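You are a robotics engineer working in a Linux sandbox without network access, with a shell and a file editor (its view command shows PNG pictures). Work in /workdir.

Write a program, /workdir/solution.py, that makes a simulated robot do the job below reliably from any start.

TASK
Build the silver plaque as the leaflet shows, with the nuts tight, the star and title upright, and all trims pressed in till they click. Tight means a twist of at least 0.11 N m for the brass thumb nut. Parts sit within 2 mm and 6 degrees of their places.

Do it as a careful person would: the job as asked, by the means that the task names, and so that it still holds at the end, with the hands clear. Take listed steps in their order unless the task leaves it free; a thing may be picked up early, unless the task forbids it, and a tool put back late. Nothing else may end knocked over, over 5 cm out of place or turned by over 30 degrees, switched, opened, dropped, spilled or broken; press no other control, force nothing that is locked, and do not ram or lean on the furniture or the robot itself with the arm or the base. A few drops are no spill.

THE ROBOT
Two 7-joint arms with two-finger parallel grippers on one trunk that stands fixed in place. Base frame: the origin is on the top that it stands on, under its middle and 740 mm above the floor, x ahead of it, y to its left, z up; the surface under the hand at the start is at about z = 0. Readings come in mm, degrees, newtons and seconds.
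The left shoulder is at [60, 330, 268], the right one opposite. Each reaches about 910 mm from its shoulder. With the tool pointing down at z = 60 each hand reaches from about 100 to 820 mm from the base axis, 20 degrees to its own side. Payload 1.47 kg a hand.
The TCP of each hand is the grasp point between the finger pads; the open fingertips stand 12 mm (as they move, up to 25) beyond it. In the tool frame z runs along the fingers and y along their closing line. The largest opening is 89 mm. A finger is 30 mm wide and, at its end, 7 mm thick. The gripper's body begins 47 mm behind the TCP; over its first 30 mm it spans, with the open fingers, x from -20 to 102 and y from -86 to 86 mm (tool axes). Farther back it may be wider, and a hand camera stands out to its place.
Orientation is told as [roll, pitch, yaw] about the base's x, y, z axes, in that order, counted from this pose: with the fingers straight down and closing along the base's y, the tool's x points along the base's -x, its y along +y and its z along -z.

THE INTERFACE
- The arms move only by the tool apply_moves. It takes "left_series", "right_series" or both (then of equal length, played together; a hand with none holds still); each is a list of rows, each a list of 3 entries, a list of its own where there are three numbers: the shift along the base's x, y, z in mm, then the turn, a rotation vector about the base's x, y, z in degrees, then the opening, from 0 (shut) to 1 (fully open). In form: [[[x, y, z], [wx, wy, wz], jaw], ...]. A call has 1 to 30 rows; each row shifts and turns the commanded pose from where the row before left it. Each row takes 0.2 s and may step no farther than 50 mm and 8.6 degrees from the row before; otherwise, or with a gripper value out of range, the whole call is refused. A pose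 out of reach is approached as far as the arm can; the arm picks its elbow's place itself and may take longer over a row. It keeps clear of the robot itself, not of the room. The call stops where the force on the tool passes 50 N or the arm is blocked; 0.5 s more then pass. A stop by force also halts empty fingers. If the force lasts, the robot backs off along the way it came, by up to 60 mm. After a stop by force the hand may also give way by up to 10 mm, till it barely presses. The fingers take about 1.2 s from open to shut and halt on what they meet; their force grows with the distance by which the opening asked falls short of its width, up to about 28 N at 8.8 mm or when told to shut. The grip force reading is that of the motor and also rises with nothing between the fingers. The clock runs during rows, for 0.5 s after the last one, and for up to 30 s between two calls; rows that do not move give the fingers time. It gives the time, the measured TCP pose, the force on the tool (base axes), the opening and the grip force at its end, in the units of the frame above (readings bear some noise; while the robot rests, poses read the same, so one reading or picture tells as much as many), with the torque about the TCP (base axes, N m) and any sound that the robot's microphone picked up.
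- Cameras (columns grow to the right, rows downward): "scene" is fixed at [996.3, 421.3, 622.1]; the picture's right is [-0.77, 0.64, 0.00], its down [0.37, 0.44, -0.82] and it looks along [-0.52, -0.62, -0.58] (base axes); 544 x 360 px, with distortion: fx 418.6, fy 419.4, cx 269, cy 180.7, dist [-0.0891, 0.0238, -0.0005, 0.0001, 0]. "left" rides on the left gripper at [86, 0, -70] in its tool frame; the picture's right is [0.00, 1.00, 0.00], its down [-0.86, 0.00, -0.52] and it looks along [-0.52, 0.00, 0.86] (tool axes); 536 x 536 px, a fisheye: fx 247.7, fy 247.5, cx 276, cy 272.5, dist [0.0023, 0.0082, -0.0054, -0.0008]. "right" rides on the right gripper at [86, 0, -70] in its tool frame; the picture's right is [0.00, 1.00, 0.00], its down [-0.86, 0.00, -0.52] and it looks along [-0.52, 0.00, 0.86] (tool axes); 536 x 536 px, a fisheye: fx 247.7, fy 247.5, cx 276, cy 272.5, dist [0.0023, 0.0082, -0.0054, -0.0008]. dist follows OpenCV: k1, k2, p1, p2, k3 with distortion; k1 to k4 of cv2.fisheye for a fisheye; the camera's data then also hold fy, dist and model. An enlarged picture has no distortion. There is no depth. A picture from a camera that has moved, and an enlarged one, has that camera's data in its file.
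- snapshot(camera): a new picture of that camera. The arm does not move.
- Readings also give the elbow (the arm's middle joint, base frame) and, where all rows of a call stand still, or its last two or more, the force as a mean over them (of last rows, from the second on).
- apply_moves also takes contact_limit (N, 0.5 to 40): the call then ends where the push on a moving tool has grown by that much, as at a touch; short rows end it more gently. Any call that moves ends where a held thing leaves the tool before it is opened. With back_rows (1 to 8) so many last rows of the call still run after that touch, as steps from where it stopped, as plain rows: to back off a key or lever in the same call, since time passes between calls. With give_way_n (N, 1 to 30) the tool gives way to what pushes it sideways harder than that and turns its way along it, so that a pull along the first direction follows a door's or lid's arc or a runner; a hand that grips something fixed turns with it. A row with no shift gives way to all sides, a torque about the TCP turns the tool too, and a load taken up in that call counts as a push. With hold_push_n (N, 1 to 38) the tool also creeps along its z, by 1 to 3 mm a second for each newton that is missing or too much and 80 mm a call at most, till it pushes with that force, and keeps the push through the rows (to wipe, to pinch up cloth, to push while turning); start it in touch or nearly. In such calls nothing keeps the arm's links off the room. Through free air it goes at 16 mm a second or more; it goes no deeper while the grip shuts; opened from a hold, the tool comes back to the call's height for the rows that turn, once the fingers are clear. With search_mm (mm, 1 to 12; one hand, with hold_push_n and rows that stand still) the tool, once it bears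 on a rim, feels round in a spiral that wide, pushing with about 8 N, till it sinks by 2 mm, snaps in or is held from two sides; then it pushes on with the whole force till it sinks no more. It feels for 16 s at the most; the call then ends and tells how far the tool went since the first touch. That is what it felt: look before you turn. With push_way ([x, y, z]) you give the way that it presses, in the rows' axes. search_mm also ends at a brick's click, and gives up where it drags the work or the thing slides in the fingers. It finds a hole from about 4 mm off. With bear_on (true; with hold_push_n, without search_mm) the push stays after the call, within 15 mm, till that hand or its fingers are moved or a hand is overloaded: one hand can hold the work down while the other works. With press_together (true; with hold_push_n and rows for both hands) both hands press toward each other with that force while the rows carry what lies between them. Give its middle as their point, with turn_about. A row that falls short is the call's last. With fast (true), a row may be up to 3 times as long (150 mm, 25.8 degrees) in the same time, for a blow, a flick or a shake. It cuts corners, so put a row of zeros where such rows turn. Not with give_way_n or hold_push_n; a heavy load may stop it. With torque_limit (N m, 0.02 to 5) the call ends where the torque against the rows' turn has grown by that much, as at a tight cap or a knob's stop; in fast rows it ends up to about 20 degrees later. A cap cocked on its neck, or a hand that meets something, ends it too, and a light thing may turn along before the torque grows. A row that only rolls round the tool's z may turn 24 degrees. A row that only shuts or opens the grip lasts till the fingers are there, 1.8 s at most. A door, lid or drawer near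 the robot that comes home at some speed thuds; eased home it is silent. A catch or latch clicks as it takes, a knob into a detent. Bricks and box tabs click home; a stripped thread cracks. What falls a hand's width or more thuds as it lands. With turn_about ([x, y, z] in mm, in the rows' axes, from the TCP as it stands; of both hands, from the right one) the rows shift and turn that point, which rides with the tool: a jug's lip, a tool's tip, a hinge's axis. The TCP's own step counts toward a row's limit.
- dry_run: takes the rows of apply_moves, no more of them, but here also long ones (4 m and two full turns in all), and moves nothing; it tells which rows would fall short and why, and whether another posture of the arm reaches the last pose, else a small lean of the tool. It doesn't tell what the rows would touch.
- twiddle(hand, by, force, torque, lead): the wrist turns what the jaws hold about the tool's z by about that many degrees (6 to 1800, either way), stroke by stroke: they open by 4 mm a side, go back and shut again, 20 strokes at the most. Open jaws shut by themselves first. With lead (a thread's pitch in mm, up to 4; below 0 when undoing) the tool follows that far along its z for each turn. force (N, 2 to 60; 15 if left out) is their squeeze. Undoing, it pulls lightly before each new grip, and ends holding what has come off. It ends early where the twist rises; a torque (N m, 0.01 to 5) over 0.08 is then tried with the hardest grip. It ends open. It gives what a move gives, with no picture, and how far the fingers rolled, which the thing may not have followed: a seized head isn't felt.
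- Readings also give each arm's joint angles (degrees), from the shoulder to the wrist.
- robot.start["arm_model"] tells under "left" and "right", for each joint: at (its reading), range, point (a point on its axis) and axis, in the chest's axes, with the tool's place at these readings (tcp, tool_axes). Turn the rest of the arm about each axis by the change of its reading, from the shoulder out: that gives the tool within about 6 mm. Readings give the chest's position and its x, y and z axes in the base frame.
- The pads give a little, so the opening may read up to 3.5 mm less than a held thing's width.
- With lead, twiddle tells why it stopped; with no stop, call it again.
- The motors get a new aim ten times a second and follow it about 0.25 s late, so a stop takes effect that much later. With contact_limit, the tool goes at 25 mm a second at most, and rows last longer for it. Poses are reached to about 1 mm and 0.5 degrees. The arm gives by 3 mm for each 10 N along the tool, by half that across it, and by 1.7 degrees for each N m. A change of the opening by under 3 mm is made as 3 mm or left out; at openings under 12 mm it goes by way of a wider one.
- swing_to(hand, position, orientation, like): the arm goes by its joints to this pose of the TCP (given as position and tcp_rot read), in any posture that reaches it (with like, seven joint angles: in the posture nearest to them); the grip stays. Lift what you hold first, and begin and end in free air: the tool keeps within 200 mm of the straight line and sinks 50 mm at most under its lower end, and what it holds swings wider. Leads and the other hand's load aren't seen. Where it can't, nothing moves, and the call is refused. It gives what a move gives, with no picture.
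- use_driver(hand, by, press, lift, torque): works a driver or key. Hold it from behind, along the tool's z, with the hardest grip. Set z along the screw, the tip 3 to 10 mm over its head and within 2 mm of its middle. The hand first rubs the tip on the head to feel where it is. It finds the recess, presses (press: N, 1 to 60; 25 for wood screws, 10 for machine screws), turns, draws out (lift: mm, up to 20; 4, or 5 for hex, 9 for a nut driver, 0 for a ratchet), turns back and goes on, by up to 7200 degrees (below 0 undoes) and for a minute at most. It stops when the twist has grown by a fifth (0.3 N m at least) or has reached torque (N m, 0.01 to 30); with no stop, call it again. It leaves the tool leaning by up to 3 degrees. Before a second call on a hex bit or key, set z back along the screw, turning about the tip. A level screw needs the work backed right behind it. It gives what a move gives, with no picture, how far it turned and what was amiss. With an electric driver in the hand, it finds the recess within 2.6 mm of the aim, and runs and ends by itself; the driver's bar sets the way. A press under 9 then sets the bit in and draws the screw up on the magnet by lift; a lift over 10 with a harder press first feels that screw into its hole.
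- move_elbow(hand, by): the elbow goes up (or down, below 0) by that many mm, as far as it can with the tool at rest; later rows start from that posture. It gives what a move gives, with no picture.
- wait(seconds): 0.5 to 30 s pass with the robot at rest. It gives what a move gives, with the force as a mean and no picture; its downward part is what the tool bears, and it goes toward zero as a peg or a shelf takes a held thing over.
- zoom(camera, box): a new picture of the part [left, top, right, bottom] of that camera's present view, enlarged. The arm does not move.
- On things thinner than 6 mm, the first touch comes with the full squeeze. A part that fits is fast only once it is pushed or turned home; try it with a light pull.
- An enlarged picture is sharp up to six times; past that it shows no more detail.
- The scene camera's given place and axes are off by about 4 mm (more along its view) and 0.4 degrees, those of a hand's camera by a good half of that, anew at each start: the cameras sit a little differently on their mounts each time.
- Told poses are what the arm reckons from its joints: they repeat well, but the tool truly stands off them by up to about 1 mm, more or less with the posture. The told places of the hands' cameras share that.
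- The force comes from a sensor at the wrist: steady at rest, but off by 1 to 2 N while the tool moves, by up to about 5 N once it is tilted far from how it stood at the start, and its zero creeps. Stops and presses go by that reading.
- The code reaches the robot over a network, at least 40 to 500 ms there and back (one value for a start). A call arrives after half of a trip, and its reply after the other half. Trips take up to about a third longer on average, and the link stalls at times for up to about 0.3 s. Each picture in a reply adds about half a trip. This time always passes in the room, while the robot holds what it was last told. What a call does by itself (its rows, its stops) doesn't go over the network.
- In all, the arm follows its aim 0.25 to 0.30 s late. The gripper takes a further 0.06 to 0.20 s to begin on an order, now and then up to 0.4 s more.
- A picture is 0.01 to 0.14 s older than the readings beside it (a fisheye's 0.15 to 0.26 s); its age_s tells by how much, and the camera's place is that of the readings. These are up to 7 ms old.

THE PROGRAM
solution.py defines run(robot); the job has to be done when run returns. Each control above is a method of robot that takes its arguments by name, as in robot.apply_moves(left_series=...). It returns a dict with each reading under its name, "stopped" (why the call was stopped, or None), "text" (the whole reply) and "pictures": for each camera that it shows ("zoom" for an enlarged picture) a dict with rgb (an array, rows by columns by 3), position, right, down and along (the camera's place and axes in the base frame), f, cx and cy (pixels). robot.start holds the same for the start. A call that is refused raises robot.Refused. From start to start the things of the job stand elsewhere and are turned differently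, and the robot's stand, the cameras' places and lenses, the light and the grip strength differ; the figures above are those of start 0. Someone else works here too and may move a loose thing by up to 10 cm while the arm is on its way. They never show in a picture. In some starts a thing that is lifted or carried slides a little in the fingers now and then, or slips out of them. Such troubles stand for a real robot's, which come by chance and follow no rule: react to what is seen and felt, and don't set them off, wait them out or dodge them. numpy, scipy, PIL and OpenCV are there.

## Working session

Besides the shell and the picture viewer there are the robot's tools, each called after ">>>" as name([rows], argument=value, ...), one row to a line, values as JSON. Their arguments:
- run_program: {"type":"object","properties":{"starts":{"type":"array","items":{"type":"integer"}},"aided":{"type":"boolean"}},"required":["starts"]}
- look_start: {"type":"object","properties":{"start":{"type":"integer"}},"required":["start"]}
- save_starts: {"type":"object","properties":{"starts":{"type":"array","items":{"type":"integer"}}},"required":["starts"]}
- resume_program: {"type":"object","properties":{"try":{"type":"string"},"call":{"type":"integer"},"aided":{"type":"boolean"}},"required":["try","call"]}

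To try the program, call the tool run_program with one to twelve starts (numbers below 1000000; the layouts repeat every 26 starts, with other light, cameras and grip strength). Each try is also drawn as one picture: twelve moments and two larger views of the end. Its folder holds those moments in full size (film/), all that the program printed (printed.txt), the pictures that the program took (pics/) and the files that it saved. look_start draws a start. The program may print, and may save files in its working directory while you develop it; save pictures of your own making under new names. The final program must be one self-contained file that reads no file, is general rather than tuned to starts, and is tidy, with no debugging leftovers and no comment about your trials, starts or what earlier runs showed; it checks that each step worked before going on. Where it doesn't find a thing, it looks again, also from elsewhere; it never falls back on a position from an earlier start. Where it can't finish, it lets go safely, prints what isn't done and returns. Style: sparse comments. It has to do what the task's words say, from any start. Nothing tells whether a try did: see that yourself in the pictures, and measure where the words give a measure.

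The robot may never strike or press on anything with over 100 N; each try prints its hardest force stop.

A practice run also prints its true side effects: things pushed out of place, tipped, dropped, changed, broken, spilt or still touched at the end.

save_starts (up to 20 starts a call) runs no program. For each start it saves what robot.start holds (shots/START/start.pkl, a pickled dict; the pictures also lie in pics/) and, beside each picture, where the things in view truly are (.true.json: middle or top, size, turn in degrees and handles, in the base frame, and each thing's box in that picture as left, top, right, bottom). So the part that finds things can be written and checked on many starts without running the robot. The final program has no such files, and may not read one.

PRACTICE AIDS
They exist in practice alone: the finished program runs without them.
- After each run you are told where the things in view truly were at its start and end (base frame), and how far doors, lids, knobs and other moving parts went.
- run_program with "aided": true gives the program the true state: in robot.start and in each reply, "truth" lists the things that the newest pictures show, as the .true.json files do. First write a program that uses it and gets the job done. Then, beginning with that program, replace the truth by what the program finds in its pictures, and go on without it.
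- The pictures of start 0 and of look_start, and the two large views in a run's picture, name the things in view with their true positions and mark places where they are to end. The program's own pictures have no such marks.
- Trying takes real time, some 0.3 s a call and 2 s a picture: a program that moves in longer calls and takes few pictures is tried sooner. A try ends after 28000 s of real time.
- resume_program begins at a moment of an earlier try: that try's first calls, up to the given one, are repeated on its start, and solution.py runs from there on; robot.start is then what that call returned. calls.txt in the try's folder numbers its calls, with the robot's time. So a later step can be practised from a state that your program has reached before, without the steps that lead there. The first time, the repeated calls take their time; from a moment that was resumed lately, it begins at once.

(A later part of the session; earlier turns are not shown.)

```bash
cd /workdir; cat src/d_finding.py src/e_arm.py
```

```text
def ramp(value, low, high):
    return np.clip((value - low) / (high - low), 0, 1)


def disc(radius):
    return cv2.getStructuringElement(cv2.MORPH_ELLIPSE, (2 * int(radius) + 1,) * 2)


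def correlate(image, kernel):
    return cv2.filter2D(image.astype(np.float32), -1, kernel.astype(np.float32))


def white_of(rgb):
    """The camera's colour cast, from the brightest of the nearly grey pixels."""
    pixels = cv2.blur(rgb, (5, 5)).reshape(-1, 3)
    top = pixels.max(1)
    pixels = pixels[(top - pixels.min(1) < 0.22 * top) & (top < 245) & (top > 90)]
    if len(pixels) < 500:
        return np.ones(3, np.float32)
    white = np.median(pixels[pixels[:, 1] >= np.median(pixels[:, 1])], 0)
    return white / white.mean()


def evidence(rgb, colour, scale):
    """How much each pixel, at scale pixels per mm, looks like a part of that colour."""
    r, g, b = cv2.split(cv2.GaussianBlur(rgb, (0, 0), 0.8))
    top = np.maximum(np.maximum(r, g), b) + 15
    if colour == "gold":
        return ramp((np.minimum(1.15 * r, g) - b) / top, 0.17, 0.29)
    if colour == "red":
        return ramp((r - 1.3 * g + 0.3 * np.minimum(b, g + 20)) / top, 0.18, 0.32)
    if colour == "blue":
        return ramp((b - np.maximum(r, g)) / top, 0.10, 0.22)
    not_mat = ramp((g - r) / top, 0.17, 0.09)
    grey = not_mat * ramp((r - b) / top, 0.14, 0.07) * ramp((b - g) / top, 0.22, 0.14)
    around = spread(g, cv2.MORPH_CLOSE, 13 * scale)
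    darker = ramp(1 - g / (around + 1), 0.12, 0.28)
    alone = 1 - spread(not_mat * ramp(g / (around + 1), 0.7, 0.85), cv2.MORPH_OPEN, 11 * scale)
    return grey * np.maximum(darker, alone * ramp(g / np.percentile(g, 98), 0.95, 0.75))


def shade(rgb, colour):
    """How much each pixel looks like a wide face of that colour."""
    if colour in ("red", "blue"):
        return evidence(rgb, colour, 1.0)
    r, g, b = cv2.split(rgb)
    top = rgb.max(-1) + 15
    light = top / np.percentile(top, 97)
    if colour == "brown":
        return ramp((g - b) / top, 0.08, 0.16) * ramp((r - g) / top, 0.04, 0.1)
    if colour == "board":
        return ramp((r - g) / top, -0.06, 0.03) * ramp(light, 0.85, 0.6) * ramp((r - b) / top, 0.55, 0.4)
    grey = ramp(np.ptp(rgb, axis=-1) / top, 0.26, 0.16)
    return grey * {"black": ramp(light, 0.62, 0.42), "silver": ramp(light, 0.42, 0.62), "grey": 1.0}[colour]


def spread(image, operation, radius):
    """A morphological operation with a wide disc, worked out on a smaller picture."""
    shrink = max(1.0, radius / 16)
    small = cv2.resize(image, None, fx=1 / shrink, fy=1 / shrink, interpolation=cv2.INTER_AREA)
    return cv2.resize(cv2.morphologyEx(small, operation, disc(radius / shrink)), image.shape[::-1])


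class TopView:
    """A view laid out on the level z, with rows along x and columns along y."""

    def __init__(self, view, low, high, z, cell=0.6):
        self.low, self.z, self.cell = np.array(low[:2], float), z, cell
        x, y = np.meshgrid(*(np.arange(a, b, cell) for a, b in zip(low[:2], high[:2])), indexing="ij")
        self.points = np.dstack([x, y, np.full_like(x, z)])
        pixels = view.project(self.points)
        self.rgb = view.sample(pixels, view.blurred(0.4 * cell * view.scale(self.points.mean((0, 1)))) if cell > 1 else None)
        self.rgb[..., :3] /= view.mount.white
        self.shown = view.shows(pixels, 0)

    def stamp(self, outline, size):
        mask = np.zeros((2 * size + 1,) * 2, np.uint8)
        corners = ((outline[:, 1::-1] / self.cell + size) * 16).round().astype(np.int32)
        return cv2.fillPoly(mask, [corners], 1, shift=4).astype(np.float32)

    def matches(self, seen, outline, yaws, least):
        """Poses at which the outline is filled, and its surroundings are not, best first."""
        size, scores = int((norm(outline[:, :2]).max() + 7) / self.cell), []
        for yaw in yaws:
            inside = self.stamp(carry(flat(0, 0, 0, yaw), outline), size)
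            around = cv2.dilate(inside, disc(6 / self.cell)) - cv2.dilate(inside, disc(2.5 / self.cell))
            scores.append(correlate(seen * self.shown, inside / inside.sum() - 1.2 * around / around.sum()))
        return self.peaks(np.array(scores), yaws, least, 10)

    def outlines(self, loops, colour, period=360):
        """Poses at which edges run along the loops and the face between them has the colour, best first."""
        light = cv2.GaussianBlur(np.log(self.rgb + 20), (0, 0), 0.8)
        down, right = np.gradient(light, axis=(0, 1))
        slant = ((down + 1j * right) ** 2).sum(-1)
        slant = slant / (abs(slant) + 0.03 ** 2) * cv2.erode(self.shown.astype(np.uint8), disc(2))
        tint = shade(self.rgb, colour) * self.shown
        edge, size = Face(loops, self.cell), int(norm(loops[0][:, :2]).max() / self.cell) + 4
        yaws, scores = np.arange(0, period, 3 if size * self.cell > 100 else 5), []
        for yaw in yaws:
            at = flat(0, 0, 0, yaw)
            along = carry(at, edge.tangents)
            lines = np.zeros((2 * size + 1,) * 2, complex)
            cells = (carry(at, edge.points)[:, :2] / self.cell + size).round().astype(int)
            np.add.at(lines, tuple(cells.T), -(along[:, 0] + 1j * along[:, 1]) ** 2 / len(cells))
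            sharp = sum(correlate(part(slant), part(lines)) for part in (np.real, np.imag))
            face = abs(sum(self.stamp(carry(at, loop), size) * (-1) ** k for k, loop in enumerate(loops)))
            scores.append(sharp * (0.25 + correlate(tint, face / face.sum())))
        return self.peaks(np.array(scores), yaws, 0.3, 25)

    def peaks(self, scores, yaws, least, spacing):
        best, found = scores.max(0) * self.shown, []
        while len(found) < 12:
            at = np.unravel_index(best.argmax(), best.shape)
            if best[at] < least:
                break
            found.append((float(best[at]), flat(*self.points[at], yaws[scores[:, at[0], at[1]].argmax()])))
            best[norm(self.points - self.points[at]) < spacing] = 0
        return found

    def rim(self, at):
        """The share of the way round a small thing on which it has a sharp edge."""
        rays = np.array([heading(angle) for angle in range(0, 360, 15)])
        cells = ((at[:2, 3] + rays[:, None, :2] * np.arange(3.5, 12, self.cell)[:, None] - self.low) / self.cell)
        cells = cells.astype(np.float32)
        profile = cv2.remap(cv2.GaussianBlur(self.rgb, (0, 0), 0.8), cells[..., 1], cells[..., 0], cv2.INTER_LINEAR)
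        change = norm(profile[:, 3:] - profile[:, :-3]) / ((profile[:, 3:] + profile[:, :-3]).mean(-1) + 40)
        return float(np.mean(ramp(change.max(1), 0.08, 0.2)))

    def small_parts(self):
        """(kind, score, pose) of all that looks like a small part."""
        seen = {colour: evidence(self.rgb, colour, 1 / self.cell) for colour in ("gold", "red", "blue", "black")}
        found = []
        for kind in KINDS:
            yaws = np.arange(0, kind.period or 1, 9)
            for score, at in self.matches(seen[kind.colour], kind.outline, yaws, 0.66 if kind.period else 0.45):
                score *= self.rim(at) if kind is COLLAR else 1
                if score > 0.42:
                    found.append((kind, score, at))
                    corners = (carry(at, kind.outline)[:, 1::-1] - self.low[::-1]) / self.cell
                    for image in seen.values():
                        cv2.fillPoly(image, [corners.round().astype(np.int32)], 0)
        return found


def board_edge(profile, steps):
    """Favours the change from brown to green on the way out."""
    greenness = 200 * (profile[..., 1] - profile[..., 0]) / (profile.mean(-1) + 20)
    change = np.maximum(np.gradient(greenness, axis=1), 0)
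    return change, change


def dark_line(profile, steps):
    """Favours a thin line that is darker than both its sides."""
    light = np.log(profile[..., :2].mean(-1) + 20)
    stride = max(1, int(round(5 / (steps[1] - steps[0]))))
    padded = np.pad(light, ((0, 0), (stride, stride)), "edge")
    depth = 40 * np.maximum(np.minimum(padded[:, :-2 * stride], padded[:, 2 * stride:]) - light, 0)
    return -light, depth


def tinted(view, colour, place):
    """The view with a fourth layer that tells where the colour is."""
    out = copy.copy(view)
    out.rgb = np.dstack([view.rgb, evidence(view.rgb / view.mount.white, colour, float(view.scale(place)))])
    out.blurs = {}
    return out


def tinted_edge(profile, steps):
    """Favours edges with the part's colour inside and without it outside."""
    change = norm(np.gradient(profile[..., :3], axis=1)) * 150 / (profile[..., :3].mean(-1) + 40)
    stride = max(1, int(round(3 / (steps[1] - steps[0]))))
    tint = np.pad(profile[..., 3], ((0, 0), (stride, stride)), "edge")
    inside, outside = tint[:, :-2 * stride], tint[:, 2 * stride:]
    return change, np.minimum(change, 8 + change / 4) * (0.1 + inside * (1.25 - outside))


def crossing(eyes, points):
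    """The point nearest to the lines of sight."""
    rays = (points - eyes) / norm(points - eyes)[:, None]
    across = np.eye(3) - rays[:, :, None] * rays[:, None]
    return np.linalg.solve(across.sum(0) + 1e-4 * np.eye(3), np.einsum("nij,nj->i", across, eyes) + 1e-4 * points[0])


def coverage(views, kind, at):
    """How well the part's colour fills its figure in the tinted views, and ends there; a gem's pin is white."""
    scores = []
    for view in views:
        def figure(pieces):
            mask = np.zeros(view.rgb.shape[:2], np.uint8)
            for piece in pieces:
                cv2.fillConvexPoly(mask, cv2.convexHull(view.project(carry(at, piece)).round().astype(np.int32)), 1)
            return mask

        body, tint = figure(kind.solid.pieces), view.rgb[..., 3]
        near = cv2.distanceTransform(1 - body, cv2.DIST_L2, 3) < 2 * view.scale(at[:3, 3])
        if kind in GEMS and carry(inverse(at), view.place)[2] < 0:
            body[figure([kind.foot]) > 0] = 0
        near &= view.hidden == 0
        scores.append((tint * body)[near].sum() / (np.maximum(tint, body)[near].sum() + 1))
    return float(np.mean(scores))


def read_title(views, at):
    """The title's pose by its border line, turned so that its x is the lettering's up, and how clearly it reads."""
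    at, quality = fit(views, TITLE_BORDER, at, (2, 2, 2, 8, 5, 4), (2, 1.3, 0.8, 0.8), dark_line)
    up, along = np.meshgrid(np.arange(-0.7, 2.2, 0.15), np.arange(0.0, 8.0, 0.15))
    bare = np.dstack([up, along, np.full_like(up, 8)])
    # The upper half of the two Ls holds far less ink than the place opposite to it.
    ink = np.zeros(2)
    for view in views:
        for k, side in enumerate((1, -1)):
            light = view.sample(view.project(carry(at, bare * (side, side, 1))))[..., :2].mean(-1)
            ink[k] += np.mean(1 - light / cv2.dilate(light, disc(9)).clip(1))
    sureness = (ink[1] - ink[0]) / (ink.sum() + 0.05 * len(views))
    return at @ flat(0, 0, 0, 180 * (sureness < 0)), quality * ramp(abs(sureness), 0.03, 0.12)


def locate(views, kind, rough):
    """The pose of the small part near rough, however it lies, and how well it fits."""
    views = [tinted(view, kind.colour, rough) for view in views]
    sights = []
    for view in views:
        top = TopView(view, rough - 45, rough + 45, rough[2])
        found = top.matches(top.rgb[..., 3], kind.outline, np.arange(0, kind.period or 1, 6), 0.25)
        if found:
            sights.append((view.place, max(found, key=lambda f: f[0] - norm(f[1][:3, 3] - rough) / 50)[1]))
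    if len(sights) < 2:
        return None, 0.0
    middle = crossing(np.array([eye for eye, _ in sights]), np.array([at[:3, 3] for _, at in sights]))
    level, loose = sights[1][1][:3, :3], (4, 4, 4, 15, 15, 8)

    def tried(axes, spreads, reaches):
        return fit(views, kind.solid, pose(middle - axes @ kind.middle, axes), spreads, reaches, tinted_edge)

    def judged(at, quality):
        return at, (quality + coverage(views, kind, at)) / 2

    flips = [level, turn((180, 0, 0))] if kind in GEMS else [level]
    best = max((judged(*tried(axes, (4, 4, 4, 0, 0, 8 * bool(kind.period)), (4, 2, 1, 1))) for axes in flips),
               key=lambda t: t[1])
    tilts = {STAR: (15,), TITLE: (30,), COLLAR: (30, 60, 90)}.get(kind, (35, 90, 135))
    tries = [tried(turn(tilt * heading(way)) @ level, loose, (3, 2)) for tilt in tilts for way in range(0, 360, 45)]
    tries = [judged(*fit(views, kind.solid, at, loose, (2, 1, 1), tinted_edge))
             for at, _ in sorted(tries, key=lambda t: -t[1])[:5] + [best]]
    free = max(tries, key=lambda t: t[1])
    if free[1] > best[1] + 0.025 and 5 < tilt_of(free[0]) < 165:
        best = free
    if kind is TITLE:
        return read_title(views, best[0])
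    at = best[0] @ pose(UP * 8, turn((180, 0, 0))) if kind is COLLAR and tilt_of(best[0]) > 90 else best[0]
    if not kind.period:
        at = pose(at[:3, 3], turn(UP * bearing(at[:3, 2])) @ turn((0, tilt_of(at), 0)))
    return at, best[1]


class Trouble(Exception):
    """A step did not work."""


SAFE_HEIGHT = 112.0
GIVE = np.array([0.12, 0.12, 0.3])  # mm by which the arm gives for each newton


def box(x, y, z):
    return np.array([(a, b, c) for a in x for b in y for c in z], float)


def finger_boxes(gap):
    """The spans of the pads, their backing and the knuckles, in the tool's frame."""
    tip, half = tip_reach(gap), gap / 2
    return [spans for side in (-1, 1) for spans in (
        ((-15, 15), (side * half, side * (half + 6.5)), (tip - 40, tip)),
        ((-9, 9), (side * half, side * (half + 12.5)), (tip - 45, tip - 8)),
        ((-15, 15), (side * min(half, 12), side * (1.45 * half + 30)), (-60, tip - 42)))]


BODY = ((-25, 28), (-62, 62), (-130, -45))


def yaw_of_tool(at):
    return yaw_of(at[:3, :3] @ FINGERS_DOWN)


def upright(at, height):
    return pose((*at[:2, 3], height), tool_axes(yaw_of_tool(at)))


class Arm:
    """One arm; aim is the pose that it has been told to hold."""

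    def __init__(self, rig, side):
        self.rig, self.side = rig, side
        self.mount = Mount()
        first = View(rig.reading["pictures"][side], self.mount)
        self.lens, self.mount.white = first.lens, white_of(first.rgb)
        self.sign = 1 if side == "left" else -1
        self.shoulder = np.array([60.0, 330.0 * self.sign, 268.0])
        self.opening, self.aim, self.load = self.gap, self.at, None

    def read(self, name):
        return self.rig.reading[f"{self.side}_{name}"]

    @property
    def at(self):
        axes = Rotation.from_euler("xyz", self.read("tcp_rot"), degrees=True).as_matrix()
        return pose(self.read("position"), axes @ FINGERS_DOWN)

    @property
    def gap(self):
        return self.read("finger_gap")

    @property
    def force(self):
        return np.array(self.read("ft_force"), float)

    def middle(self, place):
        """The yaw at which the wrist is near the middle of its range, over that place."""
        return 155 * self.sign + bearing(place[:2] - self.shoulder[:2])

    def strain(self, goal):
        return abs(wrap(yaw_of_tool(goal) - self.middle(goal[:3, 3])))

    def rows(self, goals, step=48.0, pause=0):
        """Rows from the aim through the goals, which keep the wrist in its range."""
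        rows, last = [], self.aim
        near = self.middle(last[:3, 3]) + self.sign * self.read("joint angles")[6]
        for goal in goals:
            yaws = [around + wrap(yaw_of_tool(a) - around)
                    for a, around in ((last, near), (goal, self.middle(goal[:3, 3])))]
            leans = [turn(-UP * yaw) @ a[:3, :3] for yaw, a in zip(yaws, (last, goal))]
            lean, shift = turn_of(leans[1] @ leans[0].T), goal[:3, 3] - last[:3, 3]
            rolls = norm(shift) + norm(lean) + abs(last[2, 2] + 1) < 1e-6
            swing = np.hypot(yaws[1] - yaws[0], norm(lean)) / (23.0 if rolls else 8.2)
            count = int(np.ceil(max(norm(shift) / step, swing, 1e-6)))
            axes = [turn(UP * np.interp(k, (0, 1), yaws)) @ turn(lean * k) @ leans[0]
                    for k in np.linspace(0, 1, count + 1)]
            rows += [self.row(shift / count, turn_of(b @ a.T)) for a, b in zip(axes, axes[1:])] + [self.row()] * pause
            last, near = goal, yaws[1]
        return rows

    def row(self, shift=(0, 0, 0), by=(0, 0, 0), opening=None):
        return [[round(float(v), 4) for v in shift], [round(float(v), 4) for v in by],
                float(np.clip((self.opening if opening is None else opening) / 89, 0, 1))]

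    def play(self, rows, aim=None, **options):
        """Runs the rows, which end at aim if that is known, and tells why they stopped, if they did."""
        for first in range(0, len(rows), 30):
            stopped = self.rig.call("apply_moves", **{f"{self.side}_series": rows[first:first + 30]},
                                    **options)["stopped"]
            if stopped:
                break
        self.aim = self.at if stopped or aim is None else aim
        return stopped

    def off(self, goal, point=(0, 0, 0)):
        """The shift of a point of the tool, and the turn, that are still missing to goal."""
        at = self.at
        return carry(goal, point) - carry(at, point), turn_of(goal[:3, :3] @ at[:3, :3].T)

    def go(self, *goals, step=48.0):
        for _ in range(3):
            stopped = self.play(self.rows(goals, step, 1), goals[-1])
            shift, angle = self.off(goals[-1])
            if stopped or (norm(shift) < 2.5 and norm(angle) < 1.5):
                break
            self.aim, goals = self.at, goals[-1:]
        if stopped or norm(shift) > 4 or norm(angle) > 3:
            raise Trouble(f"the {self.side} hand did not get to {goals[-1][:3, 3].round()}")
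        self.aim = nudged(goals[-1], -0.3 * np.r_[shift, angle])

    def travel(self, goal, opening=None):
        """Goes up, across with the fingers down, and down to goal."""
        start = self.aim
        heights = [max(a[2, 3], SAFE_HEIGHT) for a in (start, goal)]
        way = []
        if start[2, 3] < SAFE_HEIGHT - 3:
            way.append(shifted(start, UP * (heights[0] - start[2, 3])))
        if start[2, 2] > -0.95:
            way.append(upright(start, heights[0]))
        if goal[2, 2] > -0.95:
            way.append(upright(goal, heights[1]))
        way.append(shifted(goal, UP * (heights[1] - goal[2, 3])))
        if opening is not None:
            self.opening = opening
        self.go(*way, *[goal] * bool(goal[2, 3] < heights[1]))
        if opening is not None and abs(self.gap - opening) > 2.5:
            self.grip(opening)

    def settle(self, goal, point=(0, 0, 25)):
        """Takes out what the arm is still off goal; it ignores steps of a millimetre, so it comes anew."""
        for _ in range(3):
            shift, angle = self.off(goal, point)
            if norm(shift[:2]) < 0.3 and abs(shift[2]) < 0.6 and norm(angle) < 0.35:
                break
            shift -= np.cross(np.radians(angle), goal[:3, :3] @ point)
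            away = np.cross(UP, heading(bearing(goal[:3, 3] - self.shoulder))) + 3 * UP
            self.play([self.row(shift + away, angle + UP), self.row(-away, -UP), self.row()])
        self.aim = goal

    def feel(self, down, limit=2.0, step=1.2):
        """Moves slowly down by so much, and tells whether something was met on the way."""
        goal = shifted(self.aim, -UP * down)
        return bool(self.play(self.rows([goal], step), goal, contact_limit=limit))

    def rise(self, by=14.0):
        if self.feel(-by, 7.0, 3.5):
            raise Trouble(f"the {self.side} hand is caught")

    def grip(self, opening):
        self.opening = opening
        self.play([self.row()], self.aim)

    def ease(self, rest):
        """Gives way until the force on the tool is back at rest."""
        for _ in range(4):
            if norm(self.force - rest) < 2.5:
                break
            self.play([self.row(GIVE * (self.force - rest)), self.row()])
        self.aim = self.at

    def search(self, width):
        """Feels round under a light push until the held part sinks in."""
        rest = self.force
        self.play([self.row()] * 3, hold_push_n=8, search_mm=width)
        self.ease(rest)

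    def press(self, force, done=lambda: False):
        """Pushes down harder and harder, giving way to the sides, until done() or up to that force."""
        rest = self.force
        for _ in range(8):
            load = self.force - rest
            if done() or load[2] > force - 2:
                break
            step = GIVE * (*load[:2], -min(10.0, force - load[2]))
            if self.play([self.row(step / 2)] * 2 + [self.row()]):
                break
        self.ease(rest)

    def look(self, points=None):
        """A picture of the hand's camera, enlarged round the points if any are given."""
        if points is None:
            picture = self.rig.picture("snapshot", camera=self.side)[self.side]
        else:
            pixels = through_lens(self.lens, carry(inverse(self.at @ CAMERA @ self.mount.fix), points))
            low, high = pixels.min(0), pixels.max(0)
            half = np.clip((high - low).max() / 2, 45, 170)
            centre = np.clip((low + high) / 2, half, 535 - half)
            frame = [int(round(v)) for v in (*(centre - half), *(centre + half))]
            picture = self.rig.picture("zoom", camera=self.side, box=frame)["zoom"]
        view = View(picture, self.mount)
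        view.tool = view.told @ inverse(CAMERA)
        view.hide([carry(view.tool, box(*spans)) for spans in [BODY] + finger_boxes(self.gap)])
        return view


class Rig:
    def __init__(self, robot):
        self.robot, self.reading, self.clicks = robot, dict(robot.start), 0
        self.left, self.right = Arm(self, "left"), Arm(self, "right")

    def ask(self, name, **arguments):
        try:
            reply = getattr(self.robot, name)(**arguments)
        except self.robot.Refused as refusal:
            raise Trouble(f"{name} was refused: {refusal}") from refusal
        self.clicks += sum(line.startswith("heard") and ("snap" in line or "click" in line)
                           for line in reply["text"].splitlines())
        return reply

    def call(self, name, **arguments):
        self.reading = self.ask(name, **arguments)
        return self.reading

    def picture(self, name, **arguments):
        return self.ask(name, **arguments)["pictures"]
```

```bash
cd /workdir; cat src/f_planning.py src/g_bench.py
```

```text
STEEP = 5.0  # a gap above a thing counts this many times a gap beside it
CORNER = 11.0  # from the middle of a pad to its rounded corner
WRIST_RANGE = 150.0
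PROPPED = 46.0  # the tilt at which a gem rests on its pin and its rim


@functools.lru_cache(maxsize=None)
def hand_points(gap):
    """Points spread over the hand, in the tool's frame."""
    wide = [BODY, ((28, 108), (-28, 28), (-100, -49)), ((-56, -25), (-30, 30), (-120, -69)),
            ((-48, 48), (-48, 48), (-230, -130))]
    points = np.concatenate([box(*(np.linspace(a, b, int(abs(b - a) / spacing) + 2) for a, b in spans))
                             for k, spans in enumerate(finger_boxes(gap) + wide)
                             for spacing in [4.5 if k in (0, 1, 3, 4) else 14]])
    corner = np.maximum(np.c_[abs(points[:, 0]) - CORNER, points[:, 2] - tip_reach(gap) + 4], 0)
    shrink = corner * (1 - 4 / np.maximum(norm(corner), 4))[:, None]
    return points - np.c_[np.sign(points[:, 0]) * shrink[:, 0], 0 * shrink[:, 0], shrink[:, 1]]


class Obstacles:
    """The table, the leaflet's side of it, and upright prisms round the given (pose, points)."""

    def __init__(self, things):
        ways = np.array([heading(angle) for angle in range(0, 360, 30)])
        self.sides = np.array([ways @ turn(UP * bearing(at[:3, 1])).T for at, _ in things])
        points = [carry(*thing) for thing in things]
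        self.limits = np.array([(p @ sides.T).max(0) for p, sides in zip(points, self.sides)])
        self.tops = np.array([p[:, 2].max() for p in points])

    def room(self, points):
        free = min((points[:, 0] + 0.27 * points[:, 2] - 295).min(), STEEP * points[:, 2].min())
        low = points[points[:, 2] < self.tops.max() + 5]
        beside = ((low @ self.sides.reshape(-1, 3).T).reshape(-1, *self.limits.shape) - self.limits).max(-1)
        return min(free, np.maximum(beside, STEEP * (low[:, 2:] - self.tops)).min(initial=free))

    def hand_room(self, goal, *gaps):
        return min(self.room(carry(goal, hand_points(round(gap)))) for gap in gaps)


class Grip:
    """A way to hold a part: the tool's pose at the pick, and the part's pose in the tool's frame."""

    def __init__(self, kind, goal, held, width, opening, score=0.0):
        self.kind, self.goal, self.held = kind, goal, held
        self.width, self.opening, self.score = width, opening, score


def grips(arm, kind, at, obstacles, offsets):
    """The grips from straight above that leave room, with the part so far along the pads as the offsets say."""
    for angle, width, middle in kind.ways:
        closing = at[:3, :3] @ heading(angle)
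        axes, point = tool_axes(bearing(closing) - 90), middle * heading(angle) + UP * kind.hold
        if abs(closing[2]) > 0.2 or arm.strain(pose(at[:3, 3], axes)) > WRIST_RANGE:
            continue
        squared = axes.T @ turn(np.degrees(np.cross(closing, axes[:, 1]))) @ at[:3, :3]
        for offset in offsets:
            options = []
            for depth, spare in itertools.product((4.0, 2.5, 1.0, -0.3), (9.0, 5.0)):
                within = np.array([offset, 0, tip_reach(width) - depth])
                goal = pose(carry(at, point) - axes @ within, axes)
                room = obstacles.hand_room(goal, width + spare, width)
                score = min(room, spare / 2 - 0.5) + 0.8 * depth - 0.05 * abs(offset) - (arm.strain(goal) / 130) ** 4
                if room > 0.7:
                    options.append(Grip(kind, goal, pose(within - squared @ point, squared), width, width + spare, score))
                if room > 4:
                    break
            if options:
                yield max(options, key=lambda grip: grip.score)


def righting(grip):
    """The lean that brings the held part nearest to upright with the hand off the floor, and the tilt then left."""
    tilt = wrap(np.degrees(np.arctan2(grip.held[0, 2], -grip.held[2, 2])) - 30) + 30
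    wanted = PROPPED if grip.kind in GEMS and tilt > 62 else 0.0
    part, hand = carry(grip.held, grip.kind.points), hand_points(round(grip.width))
    for lean in np.linspace(np.clip(tilt - wanted, -32, 65), 0, 9):
        up = tool_axes(0, lean)[2]
        if (hand @ up).min() > (part @ up).min() + 1:
            break
    return lean, abs(tilt - lean)


def placings(arm, grip, seat, obstacles):
    """(room, pose of the tool) for the turns at which the held part can be set on its seat."""
    step = 360 if grip.kind is TITLE else grip.kind.period or 10
    goals = [seat @ flat(0, 0, 0, angle) @ inverse(grip.held) for angle in range(0, 360, step)]
    options = [(obstacles.hand_room(goal, grip.width + 4.5, grip.width), goal)
               for goal in goals if arm.strain(goal) < WRIST_RANGE]
    return [option for option in options if option[0] > 0.7]


def overhead(arm, place, height=135.0):
    """The pose at which the camera is straight over that place."""
    axes = tool_axes(90 * arm.sign)
    return pose((*place[:2], height) - axes @ (CAMERA[0, 3], 0, 0), axes)


def around(points, margin=8.0):
    low, high = points.min(0) - (margin, margin, 0), points.max(0) + (margin, margin, 0)
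    return box(*np.linspace(low, high, 3).T)


class Part:
    def __init__(self, kind, at, quality):
        self.kind, self.at, self.quality, self.misses = kind, at, quality, 0


class Bench:
    """What lies where on the table, as the hands' cameras show it."""

    def __init__(self, rig):
        self.left, self.right = rig.left, rig.right
        self.plaque, self.tray, self.sureness = None, None, 0.0
        self.sheets, self.laid, self.loose, self.fitted, self.front = {}, [], [], [], BOARD

    def obstacles(self, without=None):
        things = [(self.tray, loop) for loop in TRAY_LOOPS]
        things += [(self.plaque, points) for points in (oblong(170, 126, BOARD), oblong(134, 90, self.front))]
        things += [(self.plaque, ring(3.2, POST_TOP, 12, *corner)) for corner in CORNERS]
        things += [(self.plaque, ring(2.6, PIN_TOP, 12, WINDOW_X))]
        things += [(self.plaque @ seat, kind.points) for kind, seat in self.fitted]
        things += [(at, sheet.loops[0]) for sheet, at in self.sheets.items()]
        return Obstacles(things + [(part.at, part.kind.points) for part in self.loose if part is not without])

    def overviews(self, arm):
        """Wide views of the table: from where the hand is, then from other places."""
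        if arm.aim[2, 3] < SAFE_HEIGHT:
            arm.travel(upright(arm.aim, 135))
        yield arm.look()
        for x, y in ((470, 300), (470, 50), (540, -100), (420, 400)):
            yield self.overview(arm, x, y * arm.sign)

    @staticmethod
    def overview(arm, x, y):
        arm.travel(overhead(arm, (x, y), 270))
        return arm.look()

    @staticmethod
    def laid_out(view, z):
        return TopView(view, (290, view.place[1] - 400), (700, view.place[1] + 400), z, 2.0)

    def find_tray(self):
        for view in self.overviews(self.left):
            found = self.laid_out(view, 7).outlines(TRAY_LOOPS, "silver")
            if found and found[0][0] > 0.6:
                self.tray = shifted(found[0][1], -UP * 7)
                return
        raise Trouble("the tray is not to be seen")

    def spot_plaque(self, view):
        return [shifted(at, -UP * 16) for _, at in self.laid_out(view, 16).outlines(BOARD_LOOPS, "board", 180)[:2]]

    def fit_plaque(self, arm, rough):
        """Looks closely at the board, and tells whether it is there."""
        arm.travel(overhead(arm, rough[:3, 3]))
        view = arm.look(carry(rough, around(BOARD_SOLID.points, 14)))
        at, quality = fit([view], BOARD_SOLID, rough, (9, 9, 0, 0, 0, 5), (12, 7, 4, 2, 1, 1), board_edge)
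        if quality < 0.45:
            return False
        turned = [at, at @ flat(0, 0, 0, 180)]
        if self.plaque is not None:
            turned.sort(key=lambda a: abs(wrap(yaw_of(a) - yaw_of(self.plaque))))
        if not self.laid:
            # The middle post stands nearer to the top end.
            this, other = (fit([view], POST_FACE, a, (0.7, 0.7, 0, 0, 0, 0), (1.5, 1, 1))[1] for a in turned)
            self.sureness += this - other
        self.plaque, self.sureness = turned[int(self.sureness < 0)], abs(self.sureness)
        return True

    def see_plaque(self, arm):
        if self.plaque is not None and self.fit_plaque(arm, self.plaque):
            return
        for view in self.overviews(arm):
            if any(self.fit_plaque(arm, rough) for rough in self.spot_plaque(view)):
                return
        raise Trouble("the plaque back is not to be seen")

    def see_front(self, arm):
        """The plaque's pose by its silver card, which has a little play on the posts."""
        self.see_plaque(arm)
        seat = self.plaque @ SILVER.seat
        view = arm.look(carry(seat, around(SILVER.face.points)))
        at, quality = fit([view], SILVER.face, seat, (1, 1, 0.3, 0, 0, 1), (3, 2, 1, 1))
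        return flat(*at[:2, 3], 0, yaw_of(at)) if quality > 0.55 else self.plaque

    def spot_sheets(self, view, sheets):
        top = self.laid_out(view, CARD_REST + SHEET)
        for sheet in sorted(sheets, key=lambda s: s is MIRROR):
            self.sheets.pop(sheet, None)
            taken = list(self.sheets.values()) * (sheet is MIRROR) + [self.plaque] * bool(self.laid)
            for score, at in top.outlines(sheet.loops, sheet.colour, 90 if sheet is MIRROR else 360):
                if score > 0.55 and all(apart(at, other) > 50 for other in taken):
                    self.sheets[sheet] = shifted(at, -UP * SHEET)
                    break

    def fit_sheet(self, arm, sheet):
        """Looks closely at the sheet, and tells whether it is there."""
        rough = self.sheets[sheet]
        arm.travel(overhead(arm, rough[:3, 3]))
        view = arm.look(carry(rough, around(sheet.face.points, 16)))
        level = flat(*rough[:2, 3], CARD_REST, yaw_of(rough))
        tries = [fit([view], sheet.face, level, (9, 9, 0.2, 0, 0, 4), (reach, 5, 3, 2, 1, 1)) for reach in (5, 10)]
        at, quality = max(tries, key=lambda t: t[1])
        free = fit([view], sheet.face, at, (6, 6, 8, 8, 8, 4), (6, 4, 2, 1, 1))
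        if free[1] > quality + 0.15:
            at, quality = free
        inside = sheet.face.points + 3 * np.cross(UP, sheet.face.tangents)
        tint = view.sample(view.project(carry(at, inside)), shade(view.rgb / arm.mount.white, sheet.colour)).mean()
        if quality < 0.55 or (tint < 0.4 and sheet.colour in ("brown", "blue", "red")):
            return False
        self.sheets[sheet] = at
        return True

    def see_sheet(self, arm, sheet):
        if sheet in self.sheets and self.fit_sheet(arm, sheet):
            return self.sheets[sheet]
        for view in self.overviews(arm):
            self.spot_sheets(view, [sheet])
            if sheet in self.sheets and self.fit_sheet(arm, sheet):
                return self.sheets[sheet]
        raise Trouble(f"the {sheet.name} is not to be seen")

    def calibrate(self, arm):
        """Finds how the camera sits on the hand, from views of one card at different rolls of the wrist."""
        sheet = BLUE if arm is self.left else BROWN
        at = self.see_sheet(arm, sheet)
        place, views = at[:3, 3], []
        for yaw, height, over in ((65, 130, 1), (65, 150, 0), (150, 150, 0), (235, 150, 0), (250, 130, 1)):
            axes = tool_axes(yaw * arm.sign)
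            arm.travel(pose((*place[:2], height) - axes @ (over * CAMERA[0, 3], 0, 0), axes))
            views.append(arm.look(carry(at, around(sheet.face.points, 12))))
        before = arm.mount.fix
        at, quality = calibrate(views, sheet.face, at, (9, 9, 0.3, 0.1, 0.1, 3), (7, 5, 3, 2, 1, 1))
        if quality < 0.6:
            arm.mount.fix = before
            raise Trouble(f"the views of the {sheet.name} do not agree")
        self.sheets[sheet] = at

    def examine(self, kind, rough):
        """The small part near rough, seen from three sides, or None."""
        arm, reach, views = self.left, 38 if kind.period else 24, []
        yaws = sorted((70, 160, 245), reverse=yaw_of_tool(arm.aim) % 360 > 160)
        for yaw in yaws:
            arm.travel(pose((*rough[:2], max(SAFE_HEIGHT, rough[2] + 85)), tool_axes(yaw)), 36)
            views.append(arm.look(around(rough[None], reach)))
        at, quality = locate(views, kind, rough)
        return Part(kind, at, quality) if quality > 0.4 else None

    def look_again(self, part):
        self.loose.remove(part)
        found = self.examine(part.kind, carry(part.at, part.kind.middle))
        if found is None or any(apart(found.at, other.at) < 8 for other in self.loose):
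            raise Trouble(f"the {part.kind.name} is no longer where it was")
        part.at, part.quality = found.at, found.quality
        self.loose.append(part)

    def wanted(self, kind):
        return kind.count - sum(other is kind for other, _ in self.fitted)

    def missing(self):
        return [kind for kind in KINDS if sum(part.kind is kind for part in self.loose) < self.wanted(kind)]

    def tile(self, x, y, yaw):
        """A view of a piece of the table, and the small parts that show in it."""
        arm = self.left
        arm.travel(pose((x, y, 230), tool_axes(yaw)), 36)
        view = arm.look(around(np.array([[x, y, 10.0]]), 105))
        bare = copy.copy(view)
        bare.hidden = view.hidden.copy()
        bare.hide([carry(self.plaque, box((-85, 85), (-63, 63), (0, BOARD))),
                   carry(self.plaque, box((-67, 67), (-45, 45), (BOARD, self.front)))]
                  + [carry(self.plaque @ seat, kind.points) for kind, seat in self.fitted]
                  + [carry(at, sheet.loops[0]) for sheet, at in self.sheets.items()])
        return view, TopView(bare, (max(x - 120, 305), y - 130), (x + 120, y + 130), 10).small_parts()

    def on_plaque(self):
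        self.see_plaque(self.left)
        view = self.left.look(carry(self.plaque, around(BOARD_SOLID.points, 14)))
        view.hide([carry(self.plaque @ seat, kind.points) for kind, seat in self.fitted])
        middle = self.plaque[:3, 3]
        return [found for found in TopView(view, middle - 105, middle + 105, self.front + 5).small_parts()
                if (abs(carry(inverse(self.plaque), found[2][:3, 3])[:2]) < (85, 63)).all()]

    def take_in(self, sightings, known, kinds):
        """Adds the sighted parts of these kinds; those not known to lie there are looked at closely."""
        places = []
        for kind, _, at in sorted(sightings, key=lambda found: -found[1]):
            if not any(other.covers(there, at[:3, 3]) for other, there in places):
                places.append((kind, at))
        places = [(kind, at) for kind, at in places if kind in kinds]
        while places:
            kind, at = places.pop(int(np.argmin([apart(at, self.left.aim) for _, at in places])))
            same = [part for part in known + self.loose
                    if part.kind is kind and norm(carry(part.at, kind.middle)[:2] - at[:2, 3]) < 6]
            part = same[0] if same else self.examine(kind, at[:3, 3])
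            if part and not any(apart(part.at, other.at) < 8 for other in self.loose):
                self.loose.append(part)

    def survey(self):
        """Finds the small parts: round the tray first, and farther off while any is missing."""
        known, self.loose = self.loose, []
        y = self.tray[1, 3]
        views, found = zip(*(self.tile(*place, 180) for place in
                             ((400, y - 90), (560, y - 90), (560, y + 90), (400, y + 90))))
        tray, quality = fit(views, TRAY_FACE, self.tray, (9, 9, 0, 0, 0, 4), (9, 5, 3, 2, 1.5))
        if quality < 0.25:
            self.find_tray()
            raise Trouble("the tray has moved")
        if apart(tray, self.tray) > 1.5:
            known = []
        self.tray = tray
        self.take_in(sum(found, []), known, [kind for kind in KINDS if self.wanted(kind)])
        if self.missing():
            self.take_in(self.on_plaque(), [], self.missing())
        for dy, x, yaw in ((-130, 430, 240), (-130, 590, 120), (-330, 590, 120), (-330, 430, 120),
                           (70, 430, 110), (70, 600, 240), (250, 560, 180), (250, 400, 180)):
            if self.missing():
                self.take_in(self.tile(x, y + dy, yaw)[1], [], self.missing())
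```

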